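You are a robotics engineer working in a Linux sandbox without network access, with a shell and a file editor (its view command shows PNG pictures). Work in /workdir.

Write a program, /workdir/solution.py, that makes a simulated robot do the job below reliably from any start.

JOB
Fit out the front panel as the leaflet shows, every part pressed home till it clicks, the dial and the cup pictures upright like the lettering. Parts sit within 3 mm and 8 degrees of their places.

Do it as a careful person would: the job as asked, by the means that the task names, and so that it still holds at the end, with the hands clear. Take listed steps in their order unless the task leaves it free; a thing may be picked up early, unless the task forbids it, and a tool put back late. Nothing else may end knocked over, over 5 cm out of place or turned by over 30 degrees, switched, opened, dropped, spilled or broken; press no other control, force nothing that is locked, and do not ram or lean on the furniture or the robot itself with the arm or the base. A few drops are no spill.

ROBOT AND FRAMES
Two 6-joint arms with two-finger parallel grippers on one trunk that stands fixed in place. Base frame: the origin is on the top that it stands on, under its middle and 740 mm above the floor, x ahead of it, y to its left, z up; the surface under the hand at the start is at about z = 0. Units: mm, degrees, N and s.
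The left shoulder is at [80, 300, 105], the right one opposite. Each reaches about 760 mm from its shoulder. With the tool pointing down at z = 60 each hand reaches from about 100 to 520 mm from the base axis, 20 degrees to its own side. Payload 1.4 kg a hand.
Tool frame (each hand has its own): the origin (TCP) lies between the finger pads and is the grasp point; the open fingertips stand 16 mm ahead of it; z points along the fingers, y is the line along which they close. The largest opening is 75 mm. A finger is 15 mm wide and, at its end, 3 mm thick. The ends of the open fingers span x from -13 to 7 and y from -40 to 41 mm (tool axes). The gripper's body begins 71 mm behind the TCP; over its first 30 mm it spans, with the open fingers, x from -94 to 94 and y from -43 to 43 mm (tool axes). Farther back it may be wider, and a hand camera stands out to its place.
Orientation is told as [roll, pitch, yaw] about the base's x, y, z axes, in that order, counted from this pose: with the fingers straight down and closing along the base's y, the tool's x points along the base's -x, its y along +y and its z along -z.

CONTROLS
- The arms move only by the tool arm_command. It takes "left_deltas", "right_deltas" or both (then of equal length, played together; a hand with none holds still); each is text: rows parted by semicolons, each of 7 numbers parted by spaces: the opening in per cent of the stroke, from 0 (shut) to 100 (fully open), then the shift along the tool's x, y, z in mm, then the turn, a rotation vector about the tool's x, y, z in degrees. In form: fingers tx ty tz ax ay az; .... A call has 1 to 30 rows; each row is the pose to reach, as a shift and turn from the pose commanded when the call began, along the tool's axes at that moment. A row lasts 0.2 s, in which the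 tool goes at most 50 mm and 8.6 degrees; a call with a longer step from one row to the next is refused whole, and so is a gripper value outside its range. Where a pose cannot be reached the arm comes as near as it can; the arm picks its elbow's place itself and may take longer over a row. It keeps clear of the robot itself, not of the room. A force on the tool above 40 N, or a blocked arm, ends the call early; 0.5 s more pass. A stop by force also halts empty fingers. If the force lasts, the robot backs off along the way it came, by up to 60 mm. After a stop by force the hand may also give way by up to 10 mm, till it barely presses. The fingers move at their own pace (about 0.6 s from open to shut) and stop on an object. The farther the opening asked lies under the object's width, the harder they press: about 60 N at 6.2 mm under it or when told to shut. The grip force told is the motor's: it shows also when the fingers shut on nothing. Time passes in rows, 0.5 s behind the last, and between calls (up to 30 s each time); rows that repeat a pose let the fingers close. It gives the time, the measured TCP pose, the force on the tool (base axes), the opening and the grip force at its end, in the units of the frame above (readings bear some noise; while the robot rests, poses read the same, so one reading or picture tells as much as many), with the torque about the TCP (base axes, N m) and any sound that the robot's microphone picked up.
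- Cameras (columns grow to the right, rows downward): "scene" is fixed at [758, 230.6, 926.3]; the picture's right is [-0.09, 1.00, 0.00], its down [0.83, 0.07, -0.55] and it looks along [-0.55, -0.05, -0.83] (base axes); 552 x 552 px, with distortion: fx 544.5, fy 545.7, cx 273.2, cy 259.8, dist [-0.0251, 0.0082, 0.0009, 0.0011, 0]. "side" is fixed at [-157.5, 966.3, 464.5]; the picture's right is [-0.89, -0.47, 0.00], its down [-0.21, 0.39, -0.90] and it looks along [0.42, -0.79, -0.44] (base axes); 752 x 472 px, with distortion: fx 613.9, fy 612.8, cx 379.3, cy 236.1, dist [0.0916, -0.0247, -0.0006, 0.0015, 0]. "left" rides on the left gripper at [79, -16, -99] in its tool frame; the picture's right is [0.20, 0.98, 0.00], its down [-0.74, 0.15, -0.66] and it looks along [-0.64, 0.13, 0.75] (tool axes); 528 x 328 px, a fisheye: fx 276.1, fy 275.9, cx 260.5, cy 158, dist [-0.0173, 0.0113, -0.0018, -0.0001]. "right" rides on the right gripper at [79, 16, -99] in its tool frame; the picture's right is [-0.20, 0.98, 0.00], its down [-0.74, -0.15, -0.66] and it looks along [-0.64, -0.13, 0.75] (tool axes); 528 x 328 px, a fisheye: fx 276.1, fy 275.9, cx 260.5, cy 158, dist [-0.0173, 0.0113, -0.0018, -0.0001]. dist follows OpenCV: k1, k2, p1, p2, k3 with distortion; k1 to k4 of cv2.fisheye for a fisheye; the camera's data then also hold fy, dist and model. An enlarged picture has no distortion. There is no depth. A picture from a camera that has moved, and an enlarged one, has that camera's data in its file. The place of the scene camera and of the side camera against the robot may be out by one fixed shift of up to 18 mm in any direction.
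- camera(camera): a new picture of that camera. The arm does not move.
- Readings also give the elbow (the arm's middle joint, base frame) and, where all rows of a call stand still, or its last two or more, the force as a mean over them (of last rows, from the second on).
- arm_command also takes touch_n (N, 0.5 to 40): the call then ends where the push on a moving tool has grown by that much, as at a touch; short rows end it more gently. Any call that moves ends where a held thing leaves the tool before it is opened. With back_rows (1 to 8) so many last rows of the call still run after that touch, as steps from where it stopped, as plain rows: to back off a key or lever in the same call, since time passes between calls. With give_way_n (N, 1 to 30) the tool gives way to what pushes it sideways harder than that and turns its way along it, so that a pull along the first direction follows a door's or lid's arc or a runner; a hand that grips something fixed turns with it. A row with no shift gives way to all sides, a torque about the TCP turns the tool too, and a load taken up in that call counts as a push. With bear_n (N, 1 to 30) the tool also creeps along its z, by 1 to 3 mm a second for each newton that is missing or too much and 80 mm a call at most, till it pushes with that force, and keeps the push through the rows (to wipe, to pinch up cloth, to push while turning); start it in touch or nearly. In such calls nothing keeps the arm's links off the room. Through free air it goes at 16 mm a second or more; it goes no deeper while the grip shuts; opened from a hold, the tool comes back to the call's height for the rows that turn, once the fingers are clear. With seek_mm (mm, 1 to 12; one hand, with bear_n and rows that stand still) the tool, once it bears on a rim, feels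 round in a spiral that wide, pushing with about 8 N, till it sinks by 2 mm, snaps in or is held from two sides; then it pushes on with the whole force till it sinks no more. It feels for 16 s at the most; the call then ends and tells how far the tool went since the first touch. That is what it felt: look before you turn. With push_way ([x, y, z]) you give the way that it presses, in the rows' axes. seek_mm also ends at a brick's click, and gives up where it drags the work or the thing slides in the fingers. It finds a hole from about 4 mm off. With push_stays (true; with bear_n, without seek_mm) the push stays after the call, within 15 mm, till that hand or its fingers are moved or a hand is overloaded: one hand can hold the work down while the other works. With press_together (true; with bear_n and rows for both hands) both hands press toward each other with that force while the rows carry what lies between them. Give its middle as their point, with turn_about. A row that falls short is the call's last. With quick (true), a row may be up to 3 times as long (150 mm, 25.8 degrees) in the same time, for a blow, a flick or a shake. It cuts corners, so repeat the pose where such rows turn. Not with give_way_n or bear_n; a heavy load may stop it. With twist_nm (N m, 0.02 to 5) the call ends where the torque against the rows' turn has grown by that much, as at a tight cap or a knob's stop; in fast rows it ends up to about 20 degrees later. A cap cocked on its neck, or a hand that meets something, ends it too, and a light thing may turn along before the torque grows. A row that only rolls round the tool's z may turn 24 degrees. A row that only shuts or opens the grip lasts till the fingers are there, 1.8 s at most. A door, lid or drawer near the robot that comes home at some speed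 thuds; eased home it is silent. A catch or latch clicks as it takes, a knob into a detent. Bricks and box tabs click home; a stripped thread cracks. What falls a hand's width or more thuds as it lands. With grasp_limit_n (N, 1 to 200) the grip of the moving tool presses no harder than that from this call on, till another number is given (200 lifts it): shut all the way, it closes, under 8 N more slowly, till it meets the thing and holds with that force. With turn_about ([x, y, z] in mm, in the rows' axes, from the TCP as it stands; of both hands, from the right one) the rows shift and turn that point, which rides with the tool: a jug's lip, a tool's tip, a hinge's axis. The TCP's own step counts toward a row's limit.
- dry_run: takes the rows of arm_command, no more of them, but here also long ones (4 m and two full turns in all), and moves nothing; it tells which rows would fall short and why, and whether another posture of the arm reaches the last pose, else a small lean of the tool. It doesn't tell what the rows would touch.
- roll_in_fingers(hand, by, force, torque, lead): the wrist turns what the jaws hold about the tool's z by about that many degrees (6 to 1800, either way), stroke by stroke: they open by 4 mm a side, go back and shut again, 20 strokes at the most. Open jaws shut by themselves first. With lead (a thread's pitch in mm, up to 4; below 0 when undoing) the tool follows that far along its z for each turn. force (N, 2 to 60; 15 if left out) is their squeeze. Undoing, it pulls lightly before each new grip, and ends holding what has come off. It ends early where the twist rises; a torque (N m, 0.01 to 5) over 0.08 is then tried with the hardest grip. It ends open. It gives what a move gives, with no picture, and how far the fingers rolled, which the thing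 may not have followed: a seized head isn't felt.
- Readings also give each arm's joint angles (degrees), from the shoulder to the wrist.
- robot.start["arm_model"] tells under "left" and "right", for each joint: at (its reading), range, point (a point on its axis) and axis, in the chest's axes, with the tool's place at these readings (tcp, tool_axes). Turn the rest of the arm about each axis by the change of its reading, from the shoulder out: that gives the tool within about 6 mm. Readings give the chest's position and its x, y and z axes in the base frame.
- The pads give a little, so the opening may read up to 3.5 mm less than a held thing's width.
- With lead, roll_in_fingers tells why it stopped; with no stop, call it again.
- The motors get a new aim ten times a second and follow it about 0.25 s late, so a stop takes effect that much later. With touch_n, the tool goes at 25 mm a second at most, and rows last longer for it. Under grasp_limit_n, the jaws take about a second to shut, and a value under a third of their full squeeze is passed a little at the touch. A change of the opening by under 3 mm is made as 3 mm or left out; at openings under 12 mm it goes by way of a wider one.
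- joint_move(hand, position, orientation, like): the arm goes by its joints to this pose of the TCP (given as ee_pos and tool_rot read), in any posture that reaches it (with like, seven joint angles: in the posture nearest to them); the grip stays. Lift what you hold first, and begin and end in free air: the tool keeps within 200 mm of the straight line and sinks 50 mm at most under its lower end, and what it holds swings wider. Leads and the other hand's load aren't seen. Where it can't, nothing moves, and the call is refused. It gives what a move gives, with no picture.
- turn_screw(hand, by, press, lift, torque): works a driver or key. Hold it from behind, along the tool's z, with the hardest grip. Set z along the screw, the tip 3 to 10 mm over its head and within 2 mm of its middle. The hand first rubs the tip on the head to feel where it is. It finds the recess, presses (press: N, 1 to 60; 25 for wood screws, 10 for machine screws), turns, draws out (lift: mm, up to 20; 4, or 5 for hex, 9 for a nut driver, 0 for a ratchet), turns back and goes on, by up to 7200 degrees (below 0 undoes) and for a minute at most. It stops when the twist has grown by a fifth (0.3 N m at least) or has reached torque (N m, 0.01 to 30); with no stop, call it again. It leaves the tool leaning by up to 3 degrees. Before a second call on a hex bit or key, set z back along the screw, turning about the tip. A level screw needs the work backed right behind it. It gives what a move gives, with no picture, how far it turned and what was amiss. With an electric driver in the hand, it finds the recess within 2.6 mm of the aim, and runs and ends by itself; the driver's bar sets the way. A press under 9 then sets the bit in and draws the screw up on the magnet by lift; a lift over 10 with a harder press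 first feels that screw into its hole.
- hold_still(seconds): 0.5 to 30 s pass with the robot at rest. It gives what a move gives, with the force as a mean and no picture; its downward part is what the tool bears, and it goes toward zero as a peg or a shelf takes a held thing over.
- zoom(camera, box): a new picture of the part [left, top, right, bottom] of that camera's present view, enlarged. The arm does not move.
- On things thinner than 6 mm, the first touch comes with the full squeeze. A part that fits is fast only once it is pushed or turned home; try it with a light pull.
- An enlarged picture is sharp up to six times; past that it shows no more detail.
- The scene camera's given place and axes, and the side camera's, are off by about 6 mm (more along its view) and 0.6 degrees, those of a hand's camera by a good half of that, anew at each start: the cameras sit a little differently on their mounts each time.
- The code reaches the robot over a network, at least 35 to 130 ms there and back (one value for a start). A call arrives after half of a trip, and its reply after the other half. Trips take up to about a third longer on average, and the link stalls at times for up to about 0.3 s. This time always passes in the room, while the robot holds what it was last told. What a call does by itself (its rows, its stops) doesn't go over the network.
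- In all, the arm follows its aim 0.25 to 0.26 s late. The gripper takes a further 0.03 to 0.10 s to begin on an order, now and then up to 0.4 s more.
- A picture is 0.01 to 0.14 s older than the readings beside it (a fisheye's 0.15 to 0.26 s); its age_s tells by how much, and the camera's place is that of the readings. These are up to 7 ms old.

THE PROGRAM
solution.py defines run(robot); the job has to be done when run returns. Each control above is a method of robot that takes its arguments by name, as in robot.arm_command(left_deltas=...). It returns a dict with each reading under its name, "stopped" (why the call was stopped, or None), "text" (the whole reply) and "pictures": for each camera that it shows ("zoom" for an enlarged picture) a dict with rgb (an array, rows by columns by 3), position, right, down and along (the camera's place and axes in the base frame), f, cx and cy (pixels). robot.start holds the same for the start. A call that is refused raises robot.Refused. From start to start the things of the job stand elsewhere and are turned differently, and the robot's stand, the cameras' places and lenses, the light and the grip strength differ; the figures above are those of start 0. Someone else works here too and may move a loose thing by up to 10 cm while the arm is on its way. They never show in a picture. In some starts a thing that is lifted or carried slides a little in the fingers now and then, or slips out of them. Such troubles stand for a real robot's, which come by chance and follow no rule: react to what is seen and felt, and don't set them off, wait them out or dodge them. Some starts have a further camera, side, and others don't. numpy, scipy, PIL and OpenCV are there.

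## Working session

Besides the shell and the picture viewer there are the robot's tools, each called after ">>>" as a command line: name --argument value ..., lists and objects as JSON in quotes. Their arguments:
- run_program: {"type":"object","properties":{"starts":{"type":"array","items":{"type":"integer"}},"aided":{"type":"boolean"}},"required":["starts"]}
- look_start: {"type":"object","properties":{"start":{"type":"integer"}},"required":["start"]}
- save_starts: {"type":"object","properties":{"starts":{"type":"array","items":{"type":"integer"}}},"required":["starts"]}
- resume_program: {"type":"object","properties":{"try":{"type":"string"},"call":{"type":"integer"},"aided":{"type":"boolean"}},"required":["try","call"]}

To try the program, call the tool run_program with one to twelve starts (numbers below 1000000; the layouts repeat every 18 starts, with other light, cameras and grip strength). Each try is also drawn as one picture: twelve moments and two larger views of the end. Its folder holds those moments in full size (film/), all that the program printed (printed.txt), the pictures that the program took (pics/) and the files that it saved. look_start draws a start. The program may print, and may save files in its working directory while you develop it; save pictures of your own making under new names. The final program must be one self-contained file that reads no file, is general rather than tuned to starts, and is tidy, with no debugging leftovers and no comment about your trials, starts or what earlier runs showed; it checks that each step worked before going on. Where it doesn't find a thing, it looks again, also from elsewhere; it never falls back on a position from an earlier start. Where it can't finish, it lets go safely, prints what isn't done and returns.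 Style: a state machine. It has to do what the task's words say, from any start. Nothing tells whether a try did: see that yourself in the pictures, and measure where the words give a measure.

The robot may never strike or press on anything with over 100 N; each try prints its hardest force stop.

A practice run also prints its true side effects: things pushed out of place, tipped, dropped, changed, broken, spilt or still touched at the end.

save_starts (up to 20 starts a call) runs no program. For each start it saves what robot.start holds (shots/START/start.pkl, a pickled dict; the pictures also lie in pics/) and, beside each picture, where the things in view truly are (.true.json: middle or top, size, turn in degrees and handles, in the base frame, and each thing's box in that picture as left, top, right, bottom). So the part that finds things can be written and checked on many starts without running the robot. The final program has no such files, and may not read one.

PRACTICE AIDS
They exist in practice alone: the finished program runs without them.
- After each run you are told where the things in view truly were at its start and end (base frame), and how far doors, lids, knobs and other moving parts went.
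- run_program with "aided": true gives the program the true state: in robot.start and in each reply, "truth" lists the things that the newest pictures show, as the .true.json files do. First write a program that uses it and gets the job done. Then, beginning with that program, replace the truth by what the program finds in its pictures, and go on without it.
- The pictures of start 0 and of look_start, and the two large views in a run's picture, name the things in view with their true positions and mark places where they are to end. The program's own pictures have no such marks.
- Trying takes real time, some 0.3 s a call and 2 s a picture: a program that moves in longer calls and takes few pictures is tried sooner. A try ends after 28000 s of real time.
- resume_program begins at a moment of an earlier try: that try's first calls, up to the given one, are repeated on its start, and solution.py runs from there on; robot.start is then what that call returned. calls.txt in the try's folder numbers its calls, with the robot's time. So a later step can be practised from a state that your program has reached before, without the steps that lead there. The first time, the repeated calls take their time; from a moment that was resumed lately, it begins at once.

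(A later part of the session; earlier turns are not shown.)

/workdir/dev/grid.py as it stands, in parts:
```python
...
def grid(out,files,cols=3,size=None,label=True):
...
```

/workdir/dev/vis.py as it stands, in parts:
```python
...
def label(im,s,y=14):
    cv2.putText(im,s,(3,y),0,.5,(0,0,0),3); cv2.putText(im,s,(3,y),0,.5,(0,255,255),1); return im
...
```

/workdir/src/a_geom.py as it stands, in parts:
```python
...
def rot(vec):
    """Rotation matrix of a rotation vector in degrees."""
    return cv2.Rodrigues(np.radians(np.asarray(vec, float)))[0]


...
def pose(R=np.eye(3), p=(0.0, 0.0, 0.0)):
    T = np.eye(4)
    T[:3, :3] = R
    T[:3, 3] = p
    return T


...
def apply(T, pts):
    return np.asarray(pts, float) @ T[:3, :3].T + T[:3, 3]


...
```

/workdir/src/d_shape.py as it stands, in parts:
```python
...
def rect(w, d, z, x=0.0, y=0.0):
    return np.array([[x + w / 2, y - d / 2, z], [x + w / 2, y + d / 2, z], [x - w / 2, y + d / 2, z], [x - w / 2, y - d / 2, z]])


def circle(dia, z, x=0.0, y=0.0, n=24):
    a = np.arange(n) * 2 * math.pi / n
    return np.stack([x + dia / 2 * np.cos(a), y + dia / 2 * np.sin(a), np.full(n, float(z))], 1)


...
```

```bash
cd /workdir && cat src/h_parts.py src/i_terrain.py src/j_plan.py
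```

```text
# --------------------------------------------------------------------------- what each part is and how it may be held
def tipped(degrees, toward=0.0):
    """The direction that lies this far from a part's z, toward that bearing."""
    return rot((0, 0, toward)) @ rot((0, degrees, 0)) @ EZ


class Part:
    """A part to be fitted.

    seat: its pose on the panel when it is home. entry: its height above the seat when its foot meets the rim.
    loose: the greatest such height at which it may be let go. spins: turns about its z that leave it as it was.
    rests: its directions that point up when it lies flat; leans: those when it lies on the edge of something.
    pinches: bearing and width of the lines along which the fingers may close. They meet it at anchor and reach depth farther.
    """
    spins, leans, anchor, depth, drop_tilt, pictured, crown = [0], [], 0.0, 5.0, 15.0, False, 0.0

    def __init__(self, name, shape, tone, seat):
        self.name, self.shape, self.tone, self.seat = name, shape, tone, shift(*seat)
        self.pose, self.placed, self.home = None, False, False
        grips = [(turn(0, 0, bearing - 90) @ shift(0, 0, self.anchor) @ pose(TOOL_DOWN) @ turn(0, tilt, 0) @ shift(-2, 0, self.depth - 16), width)
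                 for bearing, width in self.pinches for tilt in range(-180, 180, 4)]
        self.grips, self.widths = np.array([g for g, _ in grips]), np.array([w for _, w in grips], float)
        self.turns = np.array([turn(0, 0, a) for a in self.spins])

    def resting(self, up, yaw, point):
        """Its pose with this direction of it pointing up and its lowest corner at the height of the point."""
        R = rot((0, 0, yaw)) @ align(up, EZ)
        return pose(R, point - EZ * (self.shape.verts @ R[2]).min())

    def misfit(self, T, seat):
        """How far T lies beside and above the seat in mm, and by how many degrees it is tilted and turned."""
        D = inv(seat) @ T
        yaw = rotvec(align(D[:3, 2], EZ) @ D[:3, :3])[2]
        turned = 0.0 if len(self.spins) > 2 else min(abs(wrap(yaw - a)) for a in self.spins)
        return math.hypot(D[0, 3], D[1, 3]), D[2, 3], between(D[:3, 2], EZ), turned

    def settle_spin(self, shot, T):
        return T


class Cap(Part):
    pinches = [(0, 22), (90, 20), (180, 22), (270, 20)]
    rests, leans = [EZ, EX, -EX, EY, -EY, -EZ], [tipped(30, a) for a in range(0, 360, 45)]
    entry, loose, depth, top, pictured = 6.7, 3.5, 0.0, 8.5, True

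    def __init__(self, colour, x):
        self.spins = [0, 180] if colour == "red" else [0]
        super().__init__(colour + " cap", cap_shape(colour), colour, (x, 0, 8.8))


class Gauge(Part):
    pinches = [(a, 54) for a in range(0, 360, 15)]
    rests, leans = [EZ, -EZ] + [tipped(80, a) for a in range(0, 360, 90)], [tipped(20)]
    entry, loose, anchor, top, crown, pictured = 22.1, 12.0, 12.5, 16.9, 46.0, True

    def __init__(self):
        super().__init__("gauge", gauge_shape(), "white", (-125, 0, -4.6))

    def settle_spin(self, shot, T):
        """Turns the pose, which is given in the camera's frame, till the needle lies where the picture has it."""
        spins = np.arange(0, 360, 2.0)
        ray = np.radians(spins + 225)
        pts = np.stack([np.outer(np.cos(ray), np.arange(4, 18)), np.outer(np.sin(ray), np.arange(4, 18)), np.full((len(ray), 14), 15.9)], -1)
        red, green, _ = np.moveaxis(np.log(shot.sample(shot.pixels(apply(T, pts))) + 12), -1, 0)
        return T @ turn(0, 0, spins[ndimage.gaussian_filter1d(np.clip(red - green, 0, 0.6).mean(1), 1, mode="wrap").argmax()])


class Lens(Part):
    pinches, spins = [(90, 17.5)], list(range(0, 360, 15))
    rests, leans = [tipped(81)], [tipped(62), tipped(102), EZ]
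    entry, loose, anchor, top, crown, drop_tilt = 20.0, 11.0, 9.5, 16.5, 5.0, 5.0

    def __init__(self, colour, tone, y):
        super().__init__(colour + " lens", lens_shape(tone), tone, (100, y, -3))


class Rocker(Part):
    pinches, spins = [(0, 27), (90, 35)], [0, 180]
    rests, leans = [EZ, tipped(82), tipped(82, 90), -EZ], [tipped(58), tipped(58, 90), tipped(105)]
    entry, loose, anchor, top = 20.0, 11.0, 5.5, 14.0

    def __init__(self):
        super().__init__("rocker", rocker_shape(), "red", (141.8, 0, -3.5))


class Knob(Part):
    pinches, spins = [(90, 42)], list(range(0, 360, 15))
    rests, leans = [EZ, EX, -EZ], [tipped(20)]
    entry, loose, depth, top, crown = 14.0, 6.0, 6.0, 14.0, 12.0

    def __init__(self, name, x):
        super().__init__(name, knob_shape(), "brown", (x, 0, 20))


def parts_in_order():
    """The parts in the order of the leaflet's steps."""
    return ([Cap(colour, x) for colour, x in zip(CAP_PICTURES, SOCKET_X)]
            + [Gauge(), Lens("orange", "orange", -22), Lens("green", "lime", 22), Rocker(), Knob("steam knob", -190), Knob("water knob", 190)])
# --------------------------------------------------------------------------- what stands on the bench
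class Terrain:
    """The height of everything on the bench, on a grid of millimetres."""
    CORNER, SIZE = np.array([-300, -800]), (1200, 1600)

    def __init__(self, heights=None):
        self.heights = np.zeros(self.SIZE, np.float32) if heights is None else heights.copy()
        self._widened, self._rolled = {}, {}

    def stack(self, pts, height):
        """Raises the ground under the hull of these points to that height."""
        hull = cv2.convexHull((np.asarray(pts)[:, 1::-1] - self.CORNER[::-1]).astype(np.float32))[:, 0]
        low = np.clip(hull.min(0).astype(int) - 1, 0, self.SIZE[::-1])
        patch = self.heights[low[1]:max(0, int(hull[:, 1].max()) + 2), low[0]:max(0, int(hull[:, 0].max()) + 2)]
        if patch.size:
            mask = cv2.fillConvexPoly(np.zeros(patch.shape, np.uint8), np.round((hull - low) * 16).astype(np.int32), 1, shift=4)
            np.maximum(patch, np.float32(height), out=patch, where=mask > 0)

    def add(self, shape, T):
        for solid in shape.solids:
            pts = apply(T, solid.verts)
            self.stack(pts, pts[:, 2].max() + (3 if solid.tone == TONE_NAMES.index("chrome") else 0))

    def _lookup(self, grid, cell, pts):
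        i, j = (np.clip(((pts[..., k] - self.CORNER[k] + 0.5) / cell).astype(np.int32), 0, grid.shape[k] - 1) for k in (0, 1))
        return grid[i, j]

    def height(self, pts, margin=0):
        """The greatest height within margin mm of each point."""
        if margin not in self._widened:
            self._widened[margin] = cv2.dilate(self.heights, cv2.getStructuringElement(cv2.MORPH_ELLIPSE, (2 * margin + 1,) * 2))
        return self._lookup(self._widened[margin], 1, np.asarray(pts, float))

    def ball_gap(self, pts, radius):
        """How far balls around these points could sink."""
        if radius not in self._rolled:
            coarse = cv2.dilate(self.heights, np.ones((4, 4), np.uint8), anchor=(0, 0))[::4, ::4]
            span = np.arange(-(radius // 4), radius // 4 + 1) * 4.0
            under = radius ** 2 - span[:, None] ** 2 - span ** 2
            self._rolled[radius] = ndimage.grey_dilation(coarse, footprint=under >= 0, structure=np.sqrt(np.maximum(under, 0)))
        return pts[..., 2] - self._lookup(self._rolled[radius], 4, pts)


FINGER_EDGE = np.array([(7, 16), (1.5, 16), (-4, 16), (-9.5, 10.6), (-15, 5.3), (-23, -4.5), (-32, -15), (-41, -26), (-51, -38), (-61, -50),
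                        (8, 8), (8.5, 0), (8.5, -12), (9, -30), (9, -50)])


def hand_gaps(arm, terrain, T, q, shut, wide):
    """For stacks of poses and their angles, with the fingers anywhere from shut to wide apart: how far the hand could sink
    till the fingers touch, till they come within 5 mm of a wall, and till the rest of the hand or the arm touches."""
    def placed(local, y):
        return local @ T[:, :3, :3].transpose(0, 2, 1) + T[:, None, :3, 3] + y[..., None] * T[:, None, :3, 1]
    shut, wide = (np.broadcast_to(w, len(T))[:, None] / 2 for w in (shut, wide))
    edge = np.insert(FINGER_EDGE, 1, 0, axis=1)
    inner, outer = np.interp(edge[:, 2], [-50, -12, 16], [2.7, 0.7, 0]), np.interp(edge[:, 2], [-50, -12, 16], [22, 6.3, 2.3])
    fingers = placed(np.tile(edge, (4, 1)), np.hstack([shut + inner, wide + outer, -shut - inner, -wide - outer]))
    rails = np.array([(x, 0, -72) for x in (-81, -55, -28, -1)] * 3 + [(-85, 0, -110), (45, -12 * arm.side, -108)], float)
    body = placed(rails, np.hstack([np.tile(wide + 18, 4), np.tile(-wide - 18, 4), np.zeros((len(T), 6))]))
    camera = placed(np.array([[87, -18 * arm.side, -109.0]]), np.zeros((len(T), 1)))
    rest = np.hstack([terrain.ball_gap(body, 10), terrain.ball_gap(camera, 20), terrain.ball_gap(arm.kin.links(q), 40)])
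    return (fingers[..., 2] - terrain.height(fingers, 1)).min(1), (fingers[..., 2] - terrain.height(fingers, 5)).min(1), rest.min(1)
# --------------------------------------------------------------------------- planning
LIFT = 35.0
PICK_SPARE, SEAT_SPARE = 14.0, 6.0
REGRIP_COST = 14.0


def shortfall(value, enough, scale):
    return (np.maximum(0.0, enough - value) / scale) ** 2


def tilt_of(T):
    return np.degrees(np.arccos(np.clip(-T[..., 2, 2], -1, 1)))


def joint_room(arm, T):
    q = arm.kin.ik(T)
    return q, arm.kin.slack(q - arm.errors[:6])


def strain(arm, terrain, T, widths, spare, rise=0.0, lift=LIFT):
    """The cost of having the hand at each pose, or rise mm over it, with the lift above it; and how far it could sink from there."""
    shape = T.shape[:-2]
    T, widths = T.reshape(-1, 4, 4), np.broadcast_to(widths, shape).ravel()
    cost, gap = np.full(len(T), np.inf), np.zeros(len(T))
    k = np.nonzero((T[:, 2, 2] < -0.45) & (np.abs(T[:, 2, 1]) < 0.55))[0]
    q, room = joint_room(arm, T[k])
    room = np.minimum(room, joint_room(arm, raised(T[k], lift))[1] + 1)
    k, q, room = k[room > 3], q[room > 3], room[room > 3]
    if len(k):
        tips, walls, body = hand_gaps(arm, terrain, T[k], q, widths[k], np.minimum(OPEN, widths[k] + spare))
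        fair = (shortfall(room, 14, 4) + shortfall(body + rise, 16, 5) + 4 * (walls + rise < 0) + shortfall(tips + rise, 3, 2)
                + (tilt_of(T[k]) / 25) ** 2 + (T[k, 2, 1] / 0.17) ** 2)
        cost[k], gap[k] = np.where((tips + rise > 0.3) & (body + rise > 2), fair, np.inf), np.minimum(tips, body - 3)
    return cost.reshape(shape), gap.reshape(shape)


class Planner:
    """Chooses grips, and where a part is put down between two grips, so that it ends on its seat at the least cost."""

    def __init__(self, part, seat, terrains, spots):
        self.part, self.seat, self.terrains, self.spots = part, seat, terrains, spots
        self.onward = {arm: self.seat_costs(arm, part.grips, part.widths)[0].min(0) for arm in terrains}
        self.stops = self.stop_values = None

    def seat_costs(self, arm, grips, widths):
        """By the part's spin and by grip: the cost of seating it, and the height over the seat at which it is let go."""
        T = (self.seat @ self.part.turns)[:, None] @ grips
        cost, gap = strain(arm, self.terrains[arm], T, widths, SEAT_SPARE, self.part.loose, self.part.entry + 22)
        grazing = shortfall((T @ arm.mount)[..., 2, 3] - self.seat[2, 3], 85, 35)
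        return cost + grazing + 2.0 * (gap < 1) + 0.5 * (tilt_of(T) / 25) ** 2, np.clip(1.5 - gap, 0, self.part.loose)

    def pick_costs(self, arm, poses):
        """By pose, spin and grip: the cost of taking the part up."""
        T = (poses[:, None] @ self.part.turns)[:, :, None] @ self.part.grips
        return strain(arm, self.terrains[arm], T, self.part.widths, PICK_SPARE)[0]

    def put_costs(self, arm, grips, widths):
        """By stop, spin and grip: the cost of putting the part down, and the hand's pose. It may be let go a little tilted."""
        rests = (self.stops[:, None] @ self.part.turns)[:, :, None]
        T = rests @ grips
        pitch = np.degrees(np.arctan2(T[..., 2, 0], -T[..., 2, 2]))
        eased = np.round(np.sign(pitch) * np.clip(np.abs(pitch) - 34, 0, self.part.drop_tilt) / 5) * 5
        for a in np.unique(eased[eased != 0]):
            T[eased == a] = T[eased == a] @ shift(2, 0, 14) @ turn(0, a, 0) @ shift(-2, 0, -14)
            T[eased == a, 2, 3] += self.part.shape.radius * 0.01 * abs(a)
        return strain(arm, self.terrains[arm], T, widths, PICK_SPARE)[0] + 0.3 * np.abs(eased), T

    def allow_regrips(self):
        """Adds the ways that lead by the free spots of the bench."""
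        if self.stops is not None or not len(self.spots):
            return
        part = self.part
        self.stops = np.array([part.resting(up, yaw, spot) for spot in self.spots for up in part.rests
                               for yaw in range(0, 360, 360 if len(part.pinches) * len(part.spins) > 12 and abs(up[2]) > 0.99 and not part.pictured else 30)])
        picks = {arm: self.pick_costs(arm, self.stops).min(1) for arm in self.terrains}
        puts = {arm: self.put_costs(arm, part.grips, part.widths)[0].min(1) for arm in self.terrains}
        for _ in range(4):
            self.stop_values = REGRIP_COST + np.min([(picks[arm] + self.onward[arm]).min(1) for arm in self.terrains], 0)
            for arm in self.terrains:
                self.onward[arm] = np.minimum(self.onward[arm], (puts[arm] + self.stop_values[:, None]).min(0))

    def pick(self, T, shunned=()):
        """The arm, the hand's pose and the width for taking the part up from pose T; None if there is no way."""
        while True:
            best = (np.inf, None)
            hands = (T @ self.part.turns)[:, None] @ self.part.grips
            for arm in self.terrains:
                cost = self.pick_costs(arm, T[None])[0] + self.onward[arm]
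                for other, failed in shunned:
                    if other is arm:
                        cost += 12 * (np.einsum("...ij,ij", hands[..., :3, :3], failed[:3, :3]) > 2.85)
                s, g = np.unravel_index(cost.argmin(), cost.shape)
                best = min(best, (cost[s, g], (arm, hands[s, g], self.part.widths[g])), key=lambda x: x[0])
            if best[0] < REGRIP_COST + 12 or self.stops is not None or not len(self.spots):
                return best[1]
            self.allow_regrips()

    def carry(self, arm, grip, width, may_seat=True):
        """For a part that is held: ("seat", the hand's pose, the height of letting go), ("stop", the hand's pose, 0) or None."""
        cost, release = (x[:, 0] for x in self.seat_costs(arm, grip[None], width))
        cost, s = cost + (0 if may_seat else np.inf), cost.argmin()
        if cost[s] > REGRIP_COST + 8:
            self.allow_regrips()
        if self.stops is not None:
            put, hands = self.put_costs(arm, grip[None], width)
            total = put[..., 0] + np.minimum(self.stop_values, 500)[:, None] + np.linalg.norm(self.stops[:, :3, 3] - arm.tool()[:3, 3], axis=1)[:, None] / 300
            k = np.unravel_index(total.argmin(), total.shape)
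            if total[k] < cost[s]:
                return "stop", hands[k][0], 0.0
        return ("seat", self.seat @ self.part.turns[s] @ grip, float(release[s])) if np.isfinite(cost[s]) else None


VIEW_POSES = np.array([pose(rot((0, 0, yaw)) @ TOOL_DOWN @ rot((0, tilt, 0))) @ shift(-5, 0, -back)
                       for yaw in range(0, 360, 15) for tilt in range(-45, 31, 15) for back in (65, 100, 150, 220)])


def viewpoint(arm, terrain, point, facing=None, used=()):
    """The cost and the pose of the best view of a point, toward a face of it if given, and away from the eyes already used."""
    T = shift(*point) @ VIEW_POSES
    q, room = joint_room(arm, T)
    T, q, room = T[room > 4], q[room > 4], room[room > 4]
    if not len(T):
        return np.inf, None
    tips, _, body = hand_gaps(arm, terrain, T, q, OPEN, OPEN)
    sight = (T @ arm.mount)[:, :3, 3] - point
    far = np.linalg.norm(sight, axis=1)
    way = sight / far[:, None]
    line = point + way[:, None] * np.arange(30, 150, 8.0)[:, None]
    cost = (shortfall(room, 10, 4) + shortfall(np.minimum(tips, body), 40, 8) + ((far - 180) / 50) ** 2 + np.abs(q - arm.q).max(1) / 90
            + 20 * (line[..., 2] < terrain.height(line, 5)).any(1) + 1e4 * (np.minimum(tips, body) < 15))
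    cost += shortfall(way[:, 2], 0.85, 0.12) if facing is None else shortfall(way @ facing, 0.75, 0.1) + shortfall(way[:, 2], 0.6, 0.1)
    for eye in used:
        cost += shortfall(np.linalg.norm(way - unit(eye - point), axis=1), 0.6, 0.15)
    return float(cost.min()), T[cost.argmin()]


def tucked(azimuth, roll=0.0):
    return np.array([azimuth, -14.0, 92.0, 92.0, 0.0, roll])


def route(arm, terrain, goal, load=None):
    """Angles to pass on the way to the goal angles, well clear of everything; None if there is no such way.
    load: the middle, in the tool's frame, of a part that is held."""
    def lifted(q, dz):
        up = arm.angles_for(raised(arm.tool(q), dz))
        return [up] if dz and arm.kin.slack(up) > 1 else []
    middle = (arm.q + goal) / 2
    ways = [lifted(arm.q, a) + lifted(goal, b) for a, b in ((0, 0), (30, 0), (0, 30), (30, 30), (60, 30), (30, 60), (70, 70))]
    ways += [lifted(arm.q, a) + via + lifted(goal, a) for a in (0, 35) for via in (
        [tucked(middle[0], middle[5])], [tucked(arm.q[0], arm.q[5]), tucked(goal[0], goal[5])], [tucked(arm.q[0], goal[5]), tucked(goal[0], goal[5])],
        [tucked(arm.q[0], arm.q[5]), tucked(goal[0], arm.q[5]), tucked(goal[0], goal[5])])]
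    best = (np.inf, None)
    for way in ways:
        corners = [arm.q] + way + [goal]
        q = np.vstack([np.linspace(a, b, 2 + int((np.abs(b - a) / [2, 2, 2, 4, 4, 6]).max())) for a, b in zip(corners, corners[1:])])
        q += arm.true_angles(middle) - middle
        T = np.array([arm.kin.fk(x) for x in q])
        tips, walls, body = hand_gaps(arm, terrain, T, q, arm.width, max(arm.width, arm.opening))
        gaps = [walls, body, terrain.ball_gap(apply_each(T, (0, 0, 5)), 10) + 5]
        gap = np.min(gaps + ([] if load is None else [terrain.ball_gap(apply_each(T, load), 20)]), 0)
        travel = np.concatenate([[0], np.cumsum(np.linalg.norm(np.diff(T[:, :3, 3], axis=0), axis=1))])
        wanted = np.minimum(22, np.minimum(gap[0] + 0.3 * travel, gap[-1] + 0.3 * (travel[-1] - travel)))
        if (gap > np.minimum(wanted - 12, 6)).all():
            best = min(best, (len(q) / 10 + travel[-1] / 150 + shortfall(gap, wanted, 3).max(), corners[1:]), key=lambda x: x[0])
    return best[1]
```

```bash
cd /workdir && cat dev/build.py dev/lib.py dev/vis.py dev/grid.py dev/xlib.py dev/x5.py dev/x6.py
```

```text
import sys,glob
# usage: build.py [main file] ; concatenates src/*.py (+ experiment main)
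parts=sys.argv[1:] 
if len(parts)==0: files=sorted(glob.glob('/workdir/src/*.py'))
else:
    upto=parts[0]; files=[f for f in sorted(glob.glob('/workdir/src/*.py')) if f.split('/')[-1][0]<=upto]+parts[1:]
open('/workdir/solution.py','w').write('\n'.join(open(f).read().rstrip('\n')+'\n\n' for f in files).rstrip('\n')+'\n')
import glob as _g, pickle, json, os, sys, time
for _f in sorted(_g.glob('/workdir/src/*.py')):
    exec(compile(open(_f).read(),_f,'exec'))
sys.path.insert(0,'/workdir/dev')
from grid import grid
np.set_printoptions(precision=2,suppress=True,linewidth=170)
exec(open('/workdir/dev/vis.py').read())
exec(open('/workdir/dev/bundle.py').read())
def draw(shot,items,scale=1,matches=True):
    im=cv2.resize(shot.rgb[:,:,::-1],None,fx=scale,fy=scale,interpolation=cv2.INTER_CUBIC).copy()
    for it in items:
        shape,T=it[:2]; col=it[2] if len(it)>2 else (255,0,255)
        d=max(60,np.linalg.norm(T[:3,3]) if shape.radius<100 else 150)
        e,s=shape.outline(inv(T)[:3,3],4*d/shot.f[0]/scale); P=apply(T,shape.on_edges(e,s)[0]); P=P[P[:,2]>10]
        for u in (shot.pixels(P)+0.5)*scale-0.5:
            if abs(u).max()<3000: cv2.circle(im,(int(round(u[0]*16)),int(round(u[1]*16))),10,col,-1,cv2.LINE_AA,4)
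    return im
def label(im,s,y=14):
    cv2.putText(im,s,(3,y),0,.5,(0,0,0),3); cv2.putText(im,s,(3,y),0,.5,(0,255,255),1); return im
def calibrate(build,P,names,obs,prior_sig=3.0,reaches=(5,3,2),step=2.0,rounds=3,screens=None,verbose=True):
    """obs: list of dict(shots,T,prior); adjusts the params P[names] and the poses."""
    P=dict(P); P0=dict(P)
    for it in range(rounds):
        shape=build(P); H=np.zeros((len(names),)*2); g=np.zeros(len(names)); sup=[]
        alt=[build({**P,n:P[n]+0.01}) for n in names]
        for o in obs:
            f=Fit(o['shots'],shape,o['T'],o['prior'],reaches,step,o.get('screens',())); o['T']=f.T; o['fit']=f; sup.append(f.support)
            if f.support<0.3: continue
            R=[];J=[];W=[];K=[]
            for m in f.matches:
                r,j=m.residuals(f.T); R.append(r);J.append(j);W.append(m.weight/(1+(r/1.0)**2)**2)
                K.append(np.array([(((m.shot.pixels(apply(f.T,a.on_edges(m.edge,m.share)[0]))-m.target)*m.normal).sum(1)-r)/0.01 for a in alt]).T)
            r,J,W,K=map(np.concatenate,(R,J,W,K))
            p=o['prior'](f.T); Jp=np.array([(o['prior'](nudged(f.T,.01*e))-p)/.01 for e in np.eye(6)]).T
            A=J.T@(J*W[:,None])+Jp.T@Jp+1e-6*np.eye(6); B=J.T@(K*W[:,None]); Ai=np.linalg.inv(A)
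            H+=K.T@(K*W[:,None])-B.T@Ai@B; g+=K.T@(W*r)-B.T@Ai@(J.T@(W*r)+Jp.T@p)
        H+=np.eye(len(names))/prior_sig**2; g+=np.array([P[n]-P0[n] for n in names])/prior_sig**2
        d=-np.linalg.solve(H,g)
        for n,x in zip(names,d): P[n]+=x
        if verbose: print('support',round(np.mean(sup),3),'maxstep',round(abs(d).max(),2))
    sd=np.sqrt(np.diag(np.linalg.inv(H)))
    print(' '.join(f'{n}={P[n]:.2f}({s:.2f})' for n,s in zip(names,sd)))
    return P
import sys,cv2,numpy as np
def grid(out,files,cols=3,size=None,label=True):
    ims=[cv2.imread(f) if isinstance(f,str) else f for f in files]
    if size: ims=[cv2.resize(i,(size,int(size*i.shape[0]/i.shape[1])),interpolation=cv2.INTER_CUBIC if size>i.shape[1] else cv2.INTER_AREA) for i in ims]
    h=max(i.shape[0] for i in ims); w=max(i.shape[1] for i in ims)
    rows=(len(ims)+cols-1)//cols
    g=np.zeros((rows*h,cols*w,3),np.uint8)
    for k,i in enumerate(ims):
        r,c=divmod(k,cols); g[r*h:r*h+i.shape[0],c*w:c*w+i.shape[1]]=i
        if label and isinstance(files[k],str): cv2.putText(g,files[k].split('/')[-1][:-4],(c*w+3,r*h+14),0,0.5,(255,0,255),1)
    cv2.imwrite(out,g)
if __name__=='__main__':
    grid('/workdir/pics/g.png',sys.argv[3:],int(sys.argv[1]),int(sys.argv[2]) or None)
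import pickle
np.set_printoptions(precision=1,suppress=True,linewidth=170)
exec(open('/workdir/dev/vis.py').read()) if False else None
LOG=[]
def snap(shot,items,txt=''):
    im=shot.rgb[:,:,::-1].copy()
    for shape,T in items:
        e,s=shape.outline(inv(T)[:3,3],1.2); P=apply(T,shape.on_edges(e,s)[0]); P=P[P[:,2]>10]
        for u in shot.pixels(P):
            if abs(u).max()<3000: cv2.circle(im,(int(u[0]*16),int(u[1]*16)),9,(255,0,255),-1,cv2.LINE_AA,4)
    cv2.putText(im,txt,(3,16),0,.55,(0,0,0),3); cv2.putText(im,txt,(3,16),0,.55,(0,255,255),1)
    cv2.imwrite(f'v{len(LOG):03d}.png',im); LOG.append(txt)
def goto(a,T):
    q=a.angles_for(T); up=a.angles_for(raised(a.tool(),max(0,110-a.tool()[2,3]))); up2=a.angles_for(raised(T,max(0,110-T[2,3])))
    return a.follow([x for x in (up,up2,q) if not np.isnan(x).any()])
def see_panel(a,cal,p,size=170,wide=False,screens=(),txt=None):
    shot=a.look(p,size); T0=inv(shot.T)@cal.panel(); rng=np.random.default_rng(0)
    sc=[(finger_shape(a.width),inv(a.mount),1.0)]+[(s,inv(a.mount)@G,1.0) for s,G in screens]
    pr=lambda T:offset_from(inv(T),inv(T0))/np.array([20,20,20,5,5,5.])
    starts=[T0]+([pose(rot(rng.normal(0,2,3)),rng.normal(0,5,3))@T0 for k in range(15)] if wide else [])
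    f=max((Fit([shot],PANEL,T,pr,(30,20,12,8,5,3) if wide else (14,8,5,3),3.0,sc) for T in starts),key=lambda f:f.support*f.count)
    ok=f.support>.5 and cal.update(shot,f)
    print('panel',round(f.support,2),f.count,ok,round(getattr(cal,'surprise',0),1),cal.place)
    return shot,f
def setup(robot):
    truth={}
    for t in robot.start['truth']: truth[t['name']+('2' if t['name'] in truth else '')]=t
    arms=[Arm(robot,h) for h in ('left','right')]; t=truth['front panel']; cal=Calibration(arms,t['centre'][0],t['centre'][1],t['yaw'])
    for a in arms:
        a.anchor(); a.follow([np.array([a.side*70,-10,88,95,0,0.])]); print(a.find_fingers(),a.mount[:3,3])
    rng=np.random.default_rng(2)
    for a in arms:
        n=0
        while n<4:
            p=apply(cal.panel(),[rng.uniform(-150,150),rng.uniform(-10,10),0]); R=rot((0,0,rng.uniform(-180,180)))@TOOL_DOWN@rot((rng.uniform(-15,15),rng.uniform(-30,10),0))
            T=pose(R,p+[0,0,80])@shift(20,0,0); q=a.angles_for(T)
            if a.kin.slack(q)<5 or (T@a.mount)[2,3]<150: continue
            goto(a,T); see_panel(a,cal,apply(a.tool()@a.mount,[0,-25,150]),170,True); n+=1
        a.follow([np.array([a.q[0],-10,88,95,0,0.]),np.array([a.side*70,-10,88,95,0,0.])])
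    return truth,arms,cal
def fit_part(a,shape,W,sig,n=20,size=90):
    shot=a.look(W[:3,3],size); T0=inv(shot.T)@W; rng=np.random.default_rng(0); sc=[(finger_shape(a.width),inv(a.mount),.7)]
    fr=shot.T[:3,:3].T
    f=max((Fit([shot],shape,pose(p=fr@(rng.normal(0,1,3)*sig[:3]*.6*(k>0)))@T0,near(T0,sig,fr),(20,10,5,3),1.0,sc) for k in range(n)),key=lambda f:f.support)
    return shot,f,shot.T@f.T
def say(a,txt):
    r=a.reply; print(txt,'t',r['t'],'F',r[a.hand+'_contact_force'],'w',a.width,'stopped',r['stopped'],'|',' '.join(l for l in r['text'].split('\n') if not l.startswith(('left_','right_','chest','t:')))[:400])
import pickle
np.set_printoptions(precision=1,suppress=True,linewidth=170)
exec(open('/workdir/dev/vis.py').read()) if False else None
LOG=[]
def snap(shot,items,txt=''):
    im=shot.rgb[:,:,::-1].copy()
    for shape,T in items:
        e,s=shape.outline(inv(T)[:3,3],1.2); P=apply(T,shape.on_edges(e,s)[0]); P=P[P[:,2]>10]
        for u in shot.pixels(P):
            if abs(u).max()<3000: cv2.circle(im,(int(u[0]*16),int(u[1]*16)),9,(255,0,255),-1,cv2.LINE_AA,4)
    cv2.putText(im,txt,(3,16),0,.55,(0,0,0),3); cv2.putText(im,txt,(3,16),0,.55,(0,255,255),1)
    cv2.imwrite(f'v{len(LOG):03d}.png',im); LOG.append(txt)
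def goto(a,T):
    q=a.angles_for(T); up=a.angles_for(raised(a.tool(),max(0,110-a.tool()[2,3]))); up2=a.angles_for(raised(T,max(0,110-T[2,3])))
    return a.follow([x for x in (up,up2,q) if not np.isnan(x).any()])
def see_panel(a,cal,p,size=170,wide=False,screens=(),txt=None):
    shot=a.look(p,size); T0=inv(shot.T)@cal.panel(); rng=np.random.default_rng(0)
    sc=[(finger_shape(a.width),inv(a.mount),1.0)]+[(s,inv(a.mount)@G,1.0) for s,G in screens]
    pr=lambda T:offset_from(inv(T),inv(T0))/np.array([20,20,20,5,5,5.])
    starts=[T0]+([pose(rot(rng.normal(0,2,3)),rng.normal(0,5,3))@T0 for k in range(15)] if wide else [])
    f=max((Fit([shot],PANEL,T,pr,(30,20,12,8,5,3) if wide else (14,8,5,3),3.0,sc) for T in starts),key=lambda f:f.support*f.count)
    ok=f.support>.5 and cal.update(shot,f)
    print('panel',round(f.support,2),f.count,ok,round(getattr(cal,'surprise',0),1),cal.place)
    return shot,f
def setup(robot):
    truth={}
    for t in robot.start['truth']: truth[t['name']+('2' if t['name'] in truth else '')]=t
    arms=[Arm(robot,h) for h in ('left','right')]; t=truth['front panel']; cal=Calibration(arms,t['centre'][0],t['centre'][1],t['yaw'])
    for a in arms:
        a.anchor(); a.follow([np.array([a.side*70,-10,88,95,0,0.])]); print(a.find_fingers(),a.mount[:3,3])
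    rng=np.random.default_rng(2)
    for a in arms:
        n=0
        while n<4:
            p=apply(cal.panel(),[rng.uniform(-150,150),rng.uniform(-10,10),0]); R=rot((0,0,rng.uniform(-180,180)))@TOOL_DOWN@rot((rng.uniform(-15,15),rng.uniform(-30,10),0))
            T=pose(R,p+[0,0,80])@shift(20,0,0); q=a.angles_for(T)
            if a.kin.slack(q)<5 or (T@a.mount)[2,3]<150: continue
            goto(a,T); see_panel(a,cal,apply(a.tool()@a.mount,[0,-25,150]),170,True); n+=1
        a.follow([np.array([a.q[0],-10,88,95,0,0.]),np.array([a.side*70,-10,88,95,0,0.])])
    return truth,arms,cal
def fit_part(a,shape,W,sig,n=20,size=90):
    shot=a.look(W[:3,3],size); T0=inv(shot.T)@W; rng=np.random.default_rng(0); sc=[(finger_shape(a.width),inv(a.mount),.7)]
    fr=shot.T[:3,:3].T
    f=max((Fit([shot],shape,pose(p=fr@(rng.normal(0,1,3)*sig[:3]*.6*(k>0)))@T0,near(T0,sig,fr),(20,10,5,3),1.0,sc) for k in range(n)),key=lambda f:f.support)
    return shot,f,shot.T@f.T
def say(a,txt):
    r=a.reply; print(txt,'t',r['t'],'F',r[a.hand+'_contact_force'],'w',a.width,'stopped',r['stopped'],'|',' '.join(l for l in r['text'].split('\n') if not l.startswith(('left_','right_','chest','t:')))[:400])
def pick_place(robot,arms,cal,shape,W,seat,grips,w,half,style,off=(0,0)):
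    best=None
    for a in arms:
        for G in grips:
            s=min(a.kin.slack(a.angles_for(W@G)),a.kin.slack(a.angles_for(seat@G)),a.kin.slack(a.angles_for(raised(W@G,50))))
            if best is None or s>best[0]: best=(s,a,G)
    s,a,G=best
    if s<3: print('no grasp'); return
    a.opening=min(75,w+22); goto(a,raised(W@G,45))
    shot,f,W=fit_part(a,shape,W,np.array([3,3,2,1,1,4.])); print('part',round(f.support,2),W[:3,3])
    a.line(W@G); print('settle',a.settle(W@G,np.array([0,0,10.]),1.2))
    a.grip(0); say(a,'grip'); G=inv(W)@a.tool(); a.line(raised(a.tool(),50))
    shot,f,W2=fit_part(a,shape,a.tool()@inv(G),np.array([2,2,2,3,3,3.])); G2=inv(W2)@a.tool(); print('inhand',round(f.support,2),offset_from(inv(G2),inv(G))); G=G2
    snap(shot,[(shape,f.T)],'inhand')
    foot=apply(inv(G),[0,0,-half])
    goto(a,raised(seat,style['hover']+15)@G)
    for k in range(2):
        goal=shift(*(seat[:3,:3]@[off[0],off[1],0]))@raised(seat,style['hover'])@G
        if k==0: a.line(goal)
        else: goal=a.tool()@inv(a.mount@f.T)@inv(np.eye(4)) if False else a.tool()@a.mount@f.T@inv(cal0)@goal
        print('settle',a.settle(goal,foot,0.9))
        cal0=cal.panel() if k==0 else cal0
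        shot,f=see_panel(a,cal,seat[:3,3],170,False,[(shape,inv(G))])
        rel=inv(inv(cal0)@seat)@inv(f.T)@inv(a.mount)@inv(G); print('  rel',apply(rel,[0,0,-half])+[0,0,half],rotvec(rel[:3,:3]))
    snap(shot,[(PANEL,f.T),(shape,inv(a.mount)@inv(G))],'hover')
    z0=a.tool()[:3,3].copy()
    def state(txt):
        say(a,txt); print('    moved',a.tool()[:3,3]-z0)
    down=(a.aim[:3,:3].T@(a.kin.fk(a.q)[:3,:3]@a.tool()[:3,:3].T)@-EZ).tolist()
    if style['mode']=='line':
        a.line(raised(a.tool(),-style['hover']-2),3.0,touch_n=8); state('line')
    for force in style['forces']:
        a.command([a.aim]*style.get('rows',8),bear_n=force,push_way=down,**({'seek_mm':5} if style['mode']=='seek' else {})); state(f'bear{force}')
    shot,f=see_panel(a,cal,seat[:3,3],170,False,[(shape,inv(G))]); snap(shot,[(PANEL,f.T)],'pressed')
    a.grip(min(75,w+12)); state('open'); a.command([raised(a.aim,z) for z in (5,15,30,45,45)]); state('up'); a.anchor()
    shot,f,W=fit_part(a,shape,seat,np.array([2,2,4,3,3,3.]),30); snap(shot,[(shape,f.T)],'after'); rel=inv(seat)@W; print('final',round(f.support,2),rel[:3,3],rotvec(rel[:3,:3]))
    a.follow([a.angles_for(raised(a.tool(),30)),np.array([a.q[0],-10,88,95,0,0.]),np.array([a.side*70,-10,88,95,0,0.])])
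def run(robot):
    truth,arms,cal=setup(robot)
    Wof=lambda n:pose(rot((0,0,truth[n]['yaw'])),truth[n]['centre'])
    styles=[dict(mode='line',hover=11,forces=[5,15,28]),dict(mode='bear',hover=11,forces=[5,15,28]),dict(mode='seek',hover=11,forces=[28]),dict(mode='seek',hover=11,forces=[28]),dict(mode='line',hover=11,forces=[28])]
    offs=[(0,0),(0,0),(0,0),(3,2),(2,0)]
    for k,c in enumerate(('white','yellow','green','blue','red')):
        print('==',c); grips=[pose(rot((0,0,y))@TOOL_DOWN@rot((0,t,0)),[0,0,4])@shift(-1,0,-11) for y in (0,180) for t in (0,15,-15)]
        pick_place(robot,arms,cal,cap_shape(c),Wof(c+' button cap'),cal.panel()@shift(SOCKET_X[k],0,8.5),grips,20,8.5,styles[k],offs[k])
    print('== gauge'); grips=[pose(rot((0,0,y))@TOOL_DOWN,[0,0,11])@shift(-1,0,-11) for y in range(0,360,30)]
    pick_place(robot,arms,cal,gauge_shape(),Wof('panel gauge'),cal.panel()@shift(-125,0,-4.6),grips,54,17.5,dict(mode='line',hover=27,forces=[5,15,28]))
    for n,x in (('walnut knob',-190),('walnut knob2',190)):
        print('==',n); grips=[pose(rot((0,0,y))@TOOL_DOWN,[0,0,2])@shift(-1,0,-9) for y in range(0,360,30)]
        pick_place(robot,arms,cal,knob_shape(),Wof(n),cal.panel()@shift(x,0,19.3)@turn(0,0,truth[n]['yaw']-cal.place[2]),grips,42,14,dict(mode='line',hover=24,forces=[5,15,28]))
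def run(robot):
    arms=[Arm(robot,h) for h in ('left','right')]; log=[]; K=np.array([80,80,80,20,20,20.])
    for a in arms: a.anchor(); a.follow([np.array([a.side*70,-10,88,95,0,0.])])
    for a in arms:
        a.opening=0
        for r,yaw,tilt in ((230,0,0),(380,90,0),(300,-45,20)):
            az=a.side*80; p=np.array([60+r*math.cos(math.radians(az)),a.side*300+r*math.sin(math.radians(az)),16])
            T=pose(rot((0,0,az+yaw))@TOOL_DOWN@rot((0,tilt,0)),p); goto(a,raised(T,30)); a.line(raised(T,-14),6)
            q0=a.q.copy(); J=a.kin.jacobian(q0); tip=a.kin.fk(q0)[:3,2]*16; Jt=J[:3]+np.cross(J[3:].T,tip).T*math.radians(1)
            for F in ([0,0,-6],[0,0,-12],[0,0,-20],[3,0,-20],[-3,0,-20],[0,3,-20],[0,-3,-20],[0,0,-28],[0,0,-12]):
                tau=Jt.T@np.array(F,float)/1000/math.radians(1); qa=q0+np.degrees(tau/K); A=a.kin.fk(qa)
                a.command([blend(a.aim,A,s) for s in (.25,.5,.75,1,1,1)]); a.take(robot.hold_still(seconds=.5))
                log.append(dict(h=a.hand,q0=q0,qa=qa,q=a.q,Fw=F,F=a.reply[a.hand+'_mean force'],M=a.reply[a.hand+'_moment'],st=a.reply['stopped']))
            A=a.kin.fk(q0); a.command([blend(a.aim,A,s) for s in (.25,.5,.75,1)]); a.line(raised(T,60))
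        a.follow([np.array([a.side*70,-10,88,95,0,0.])])
    print(list(a.reply.keys()))
    pickle.dump(dict(log=log,model=robot.start['arm_model']),open('data.pkl','wb'))
```

View /workdir/start0/pics/000_scene.png

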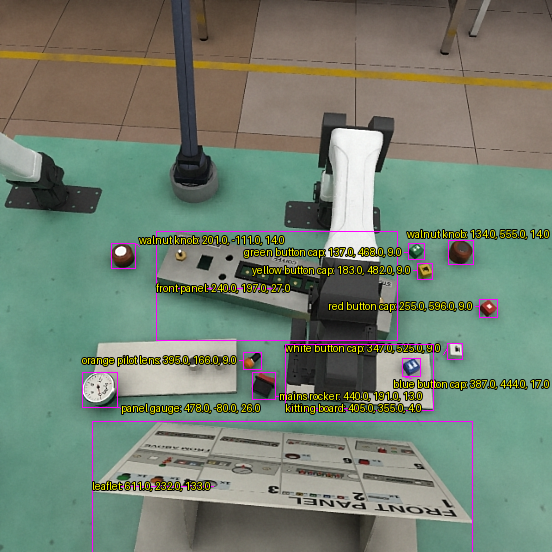

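```bash
cd /workdir && ls shots/0 shots/0/pics && python3 -c "
import json
d=json.load(open('shots/0/pics/'+[f for f in __import__('os').listdir('shots/0/pics') if 'scene' in f and 'true' in f][0]))
print(json.dumps(d)[:3500])
"
```

```text
shots/0:
pics
start.pkl

shots/0/pics:
000_left.json
000_left.png
000_left.true.json
000_right.json
000_right.png
000_right.true.json
000_scene.json
000_scene.png
000_scene.true.json
000_side.json
000_side.png
000_side.true.json
{"time_s": 0.0, "things": [{"name": "front panel", "centre": [240.0, 197.0, 27.0], "size": [440.0, 110.0, 54.0], "yaw": -100.0, "tilt": 0, "foot_top_z": [0.0, 54.0], "box": [156, 231, 397, 340]}, {"name": "white button cap", "centre": [347.0, 525.0, 9.0], "size": [22.0, 20.0, 17.0], "yaw": -179.0, "tilt": 0, "foot_top_z": [0.0, 17.0], "box": [447, 343, 462, 359]}, {"name": "yellow button cap", "centre": [183.0, 482.0, 9.0], "size": [22.0, 20.0, 17.0], "yaw": 22.0, "tilt": 0, "foot_top_z": [0.0, 17.0], "box": [417, 263, 432, 279]}, {"name": "green button cap", "centre": [137.0, 468.0, 9.0], "size": [22.0, 20.0, 17.0], "yaw": -48.0, "tilt": 0, "foot_top_z": [0.0, 17.0], "box": [408, 243, 424, 259]}, {"name": "blue button cap", "centre": [387.0, 444.0, 17.0], "size": [22.0, 20.0, 17.0], "yaw": -58.0, "tilt": 0, "foot_top_z": [8.0, 25.0], "box": [402, 358, 420, 376]}, {"name": "red button cap", "centre": [255.0, 596.0, 9.0], "size": [22.0, 20.0, 17.0], "yaw": -142.0, "tilt": 0, "foot_top_z": [0.0, 17.0], "box": [479, 299, 497, 317]}, {"name": "panel gauge", "centre": [478.0, -80.0, 26.0], "size": [54.0, 54.0, 35.0], "yaw": 160.0, "tilt": 0, "foot_top_z": [8.0, 43.0], "box": [82, 372, 117, 407]}, {"name": "green pilot lens", "centre": [418.0, 366.0, 16.0], "size": [18.0, 18.0, 34.0], "yaw": -168.0, "tilt": 81, "foot_top_z":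 [5.0, 28.0]}, {"name": "orange pilot lens", "centre": [395.0, 166.0, 9.0], "size": [18.0, 18.0, 34.0], "yaw": -135.0, "tilt": 81, "foot_top_z": [-6.0, 23.0], "box": [243, 352, 261, 369]}, {"name": "mains rocker", "centre": [440.0, 191.0, 13.0], "size": [27.0, 35.0, 33.0], "yaw": -20.0, "tilt": 82, "foot_top_z": [-3.0, 29.0], "box": [252, 372, 275, 399]}, {"name": "walnut knob", "centre": [134.0, 555.0, 14.0], "size": [42.0, 42.0, 28.0], "yaw": 31.0, "tilt": 0, "foot_top_z": [0.0, 28.0], "box": [448, 240, 473, 264]}, {"name": "walnut knob", "centre": [201.0, -111.0, 14.0], "size": [42.0, 42.0, 28.0], "yaw": 123.0, "tilt": 0, "foot_top_z": [0.0, 28.0], "box": [111, 243, 135, 268]}, {"name": "kitting board", "centre": [405.0, 355.0, 4.0], "size": [250.0, 100.0, 8.0], "yaw": -90.0, "tilt": 0, "foot_top_z": [0.0, 8.0], "box": [285, 344, 433, 410]}, {"name": "leaflet", "centre": [611.0, 232.0, 133.0], "size": [420.0, 193.0, 265.0], "yaw": -89.0, "tilt": 0, "foot_top_z": [0.0, 265.0], "box": [92, 421, 472, 555]}, {"name": "brass union nut", "centre": [584.0, -297.0, 12.0], "size": [23.0, 20.0, 15.0], "yaw": -91.0, "tilt": 0, "foot_top_z": [4.0, 19.0]}, {"name": "brass union nut", "centre": [584.0, -330.0, 12.0], "size": [23.0, 20.0, 15.0], "yaw": -15.0, "tilt": 0, "foot_top_z": [4.0, 19.0]}]}
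```

```bash
cd /workdir && cat > dev/truth.py <<'EOF'
import glob
def truth_of(s):
    out={}
    for f in sorted(glob.glob(f'/workdir/shots/{s}/pics/*.true.json')):
        for t in json.load(open(f))['things']:
            out[(t['name'],tuple(t['centre']))]=t
    return list(out.values())
EOF
cat > /tmp/m.py <<'EOF'
exec(open('/workdir/dev/lib.py').read()); exec(open('/workdir/dev/truth.py').read())
ims=[]; allp=np.full((520,800,3),255,np.uint8)
for s in range(18):
    im=np.full((260,400,3),230,np.uint8); P=lambda p,k=4:(int((800-p[1])/k),int((900-p[0])/k))
    for t in truth_of(s):
        T=pose(rot((0,0,t['yaw'])),t['centre']); w,d,h=t['size']
        col={'white':(255,255,255),'yello':(0,220,220),'green':(0,150,0),'blue ':(200,0,0),'red b':(0,0,220),'orang':(0,130,255),'mains':(0,0,120),'walnu':(20,60,100),'panel':(90,90,90)}.get(t['name'][:5])
        pts=np.array([P(p) for p in apply(T,rect(w,d,0))])
        if col: cv2.circle(im,P(t['centre']),max(3,int(w/8)),col,-1);cv2.circle(im,P(t['centre']),max(3,int(w/8)),(0,0,0),1); cv2.circle(allp,P(t['centre'],2),4,col,-1); cv2.circle(allp,P(t['centre'],2),4,(0,0,0),1)
        else: cv2.polylines(im,[pts],True,(120,0,120) if 'front' in t['name'] else (100,100,100),1)
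    for y in (-300,300):
        cv2.circle(im,P((60,y)),8,(0,0,0),-1); cv2.circle(im,P((60,y)),113,(180,180,255),1); cv2.circle(allp,P((60,y),2),15,(0,0,0),-1); cv2.circle(allp,P((60,y),2),227,(180,180,255),1)
    ims.append(label(im,str(s)))
grid('/workdir/pics/g.png',ims,4); cv2.imwrite('/workdir/pics/h.png',allp)
EOF
python3 /tmp/m.py
```

```text
(no output)
```

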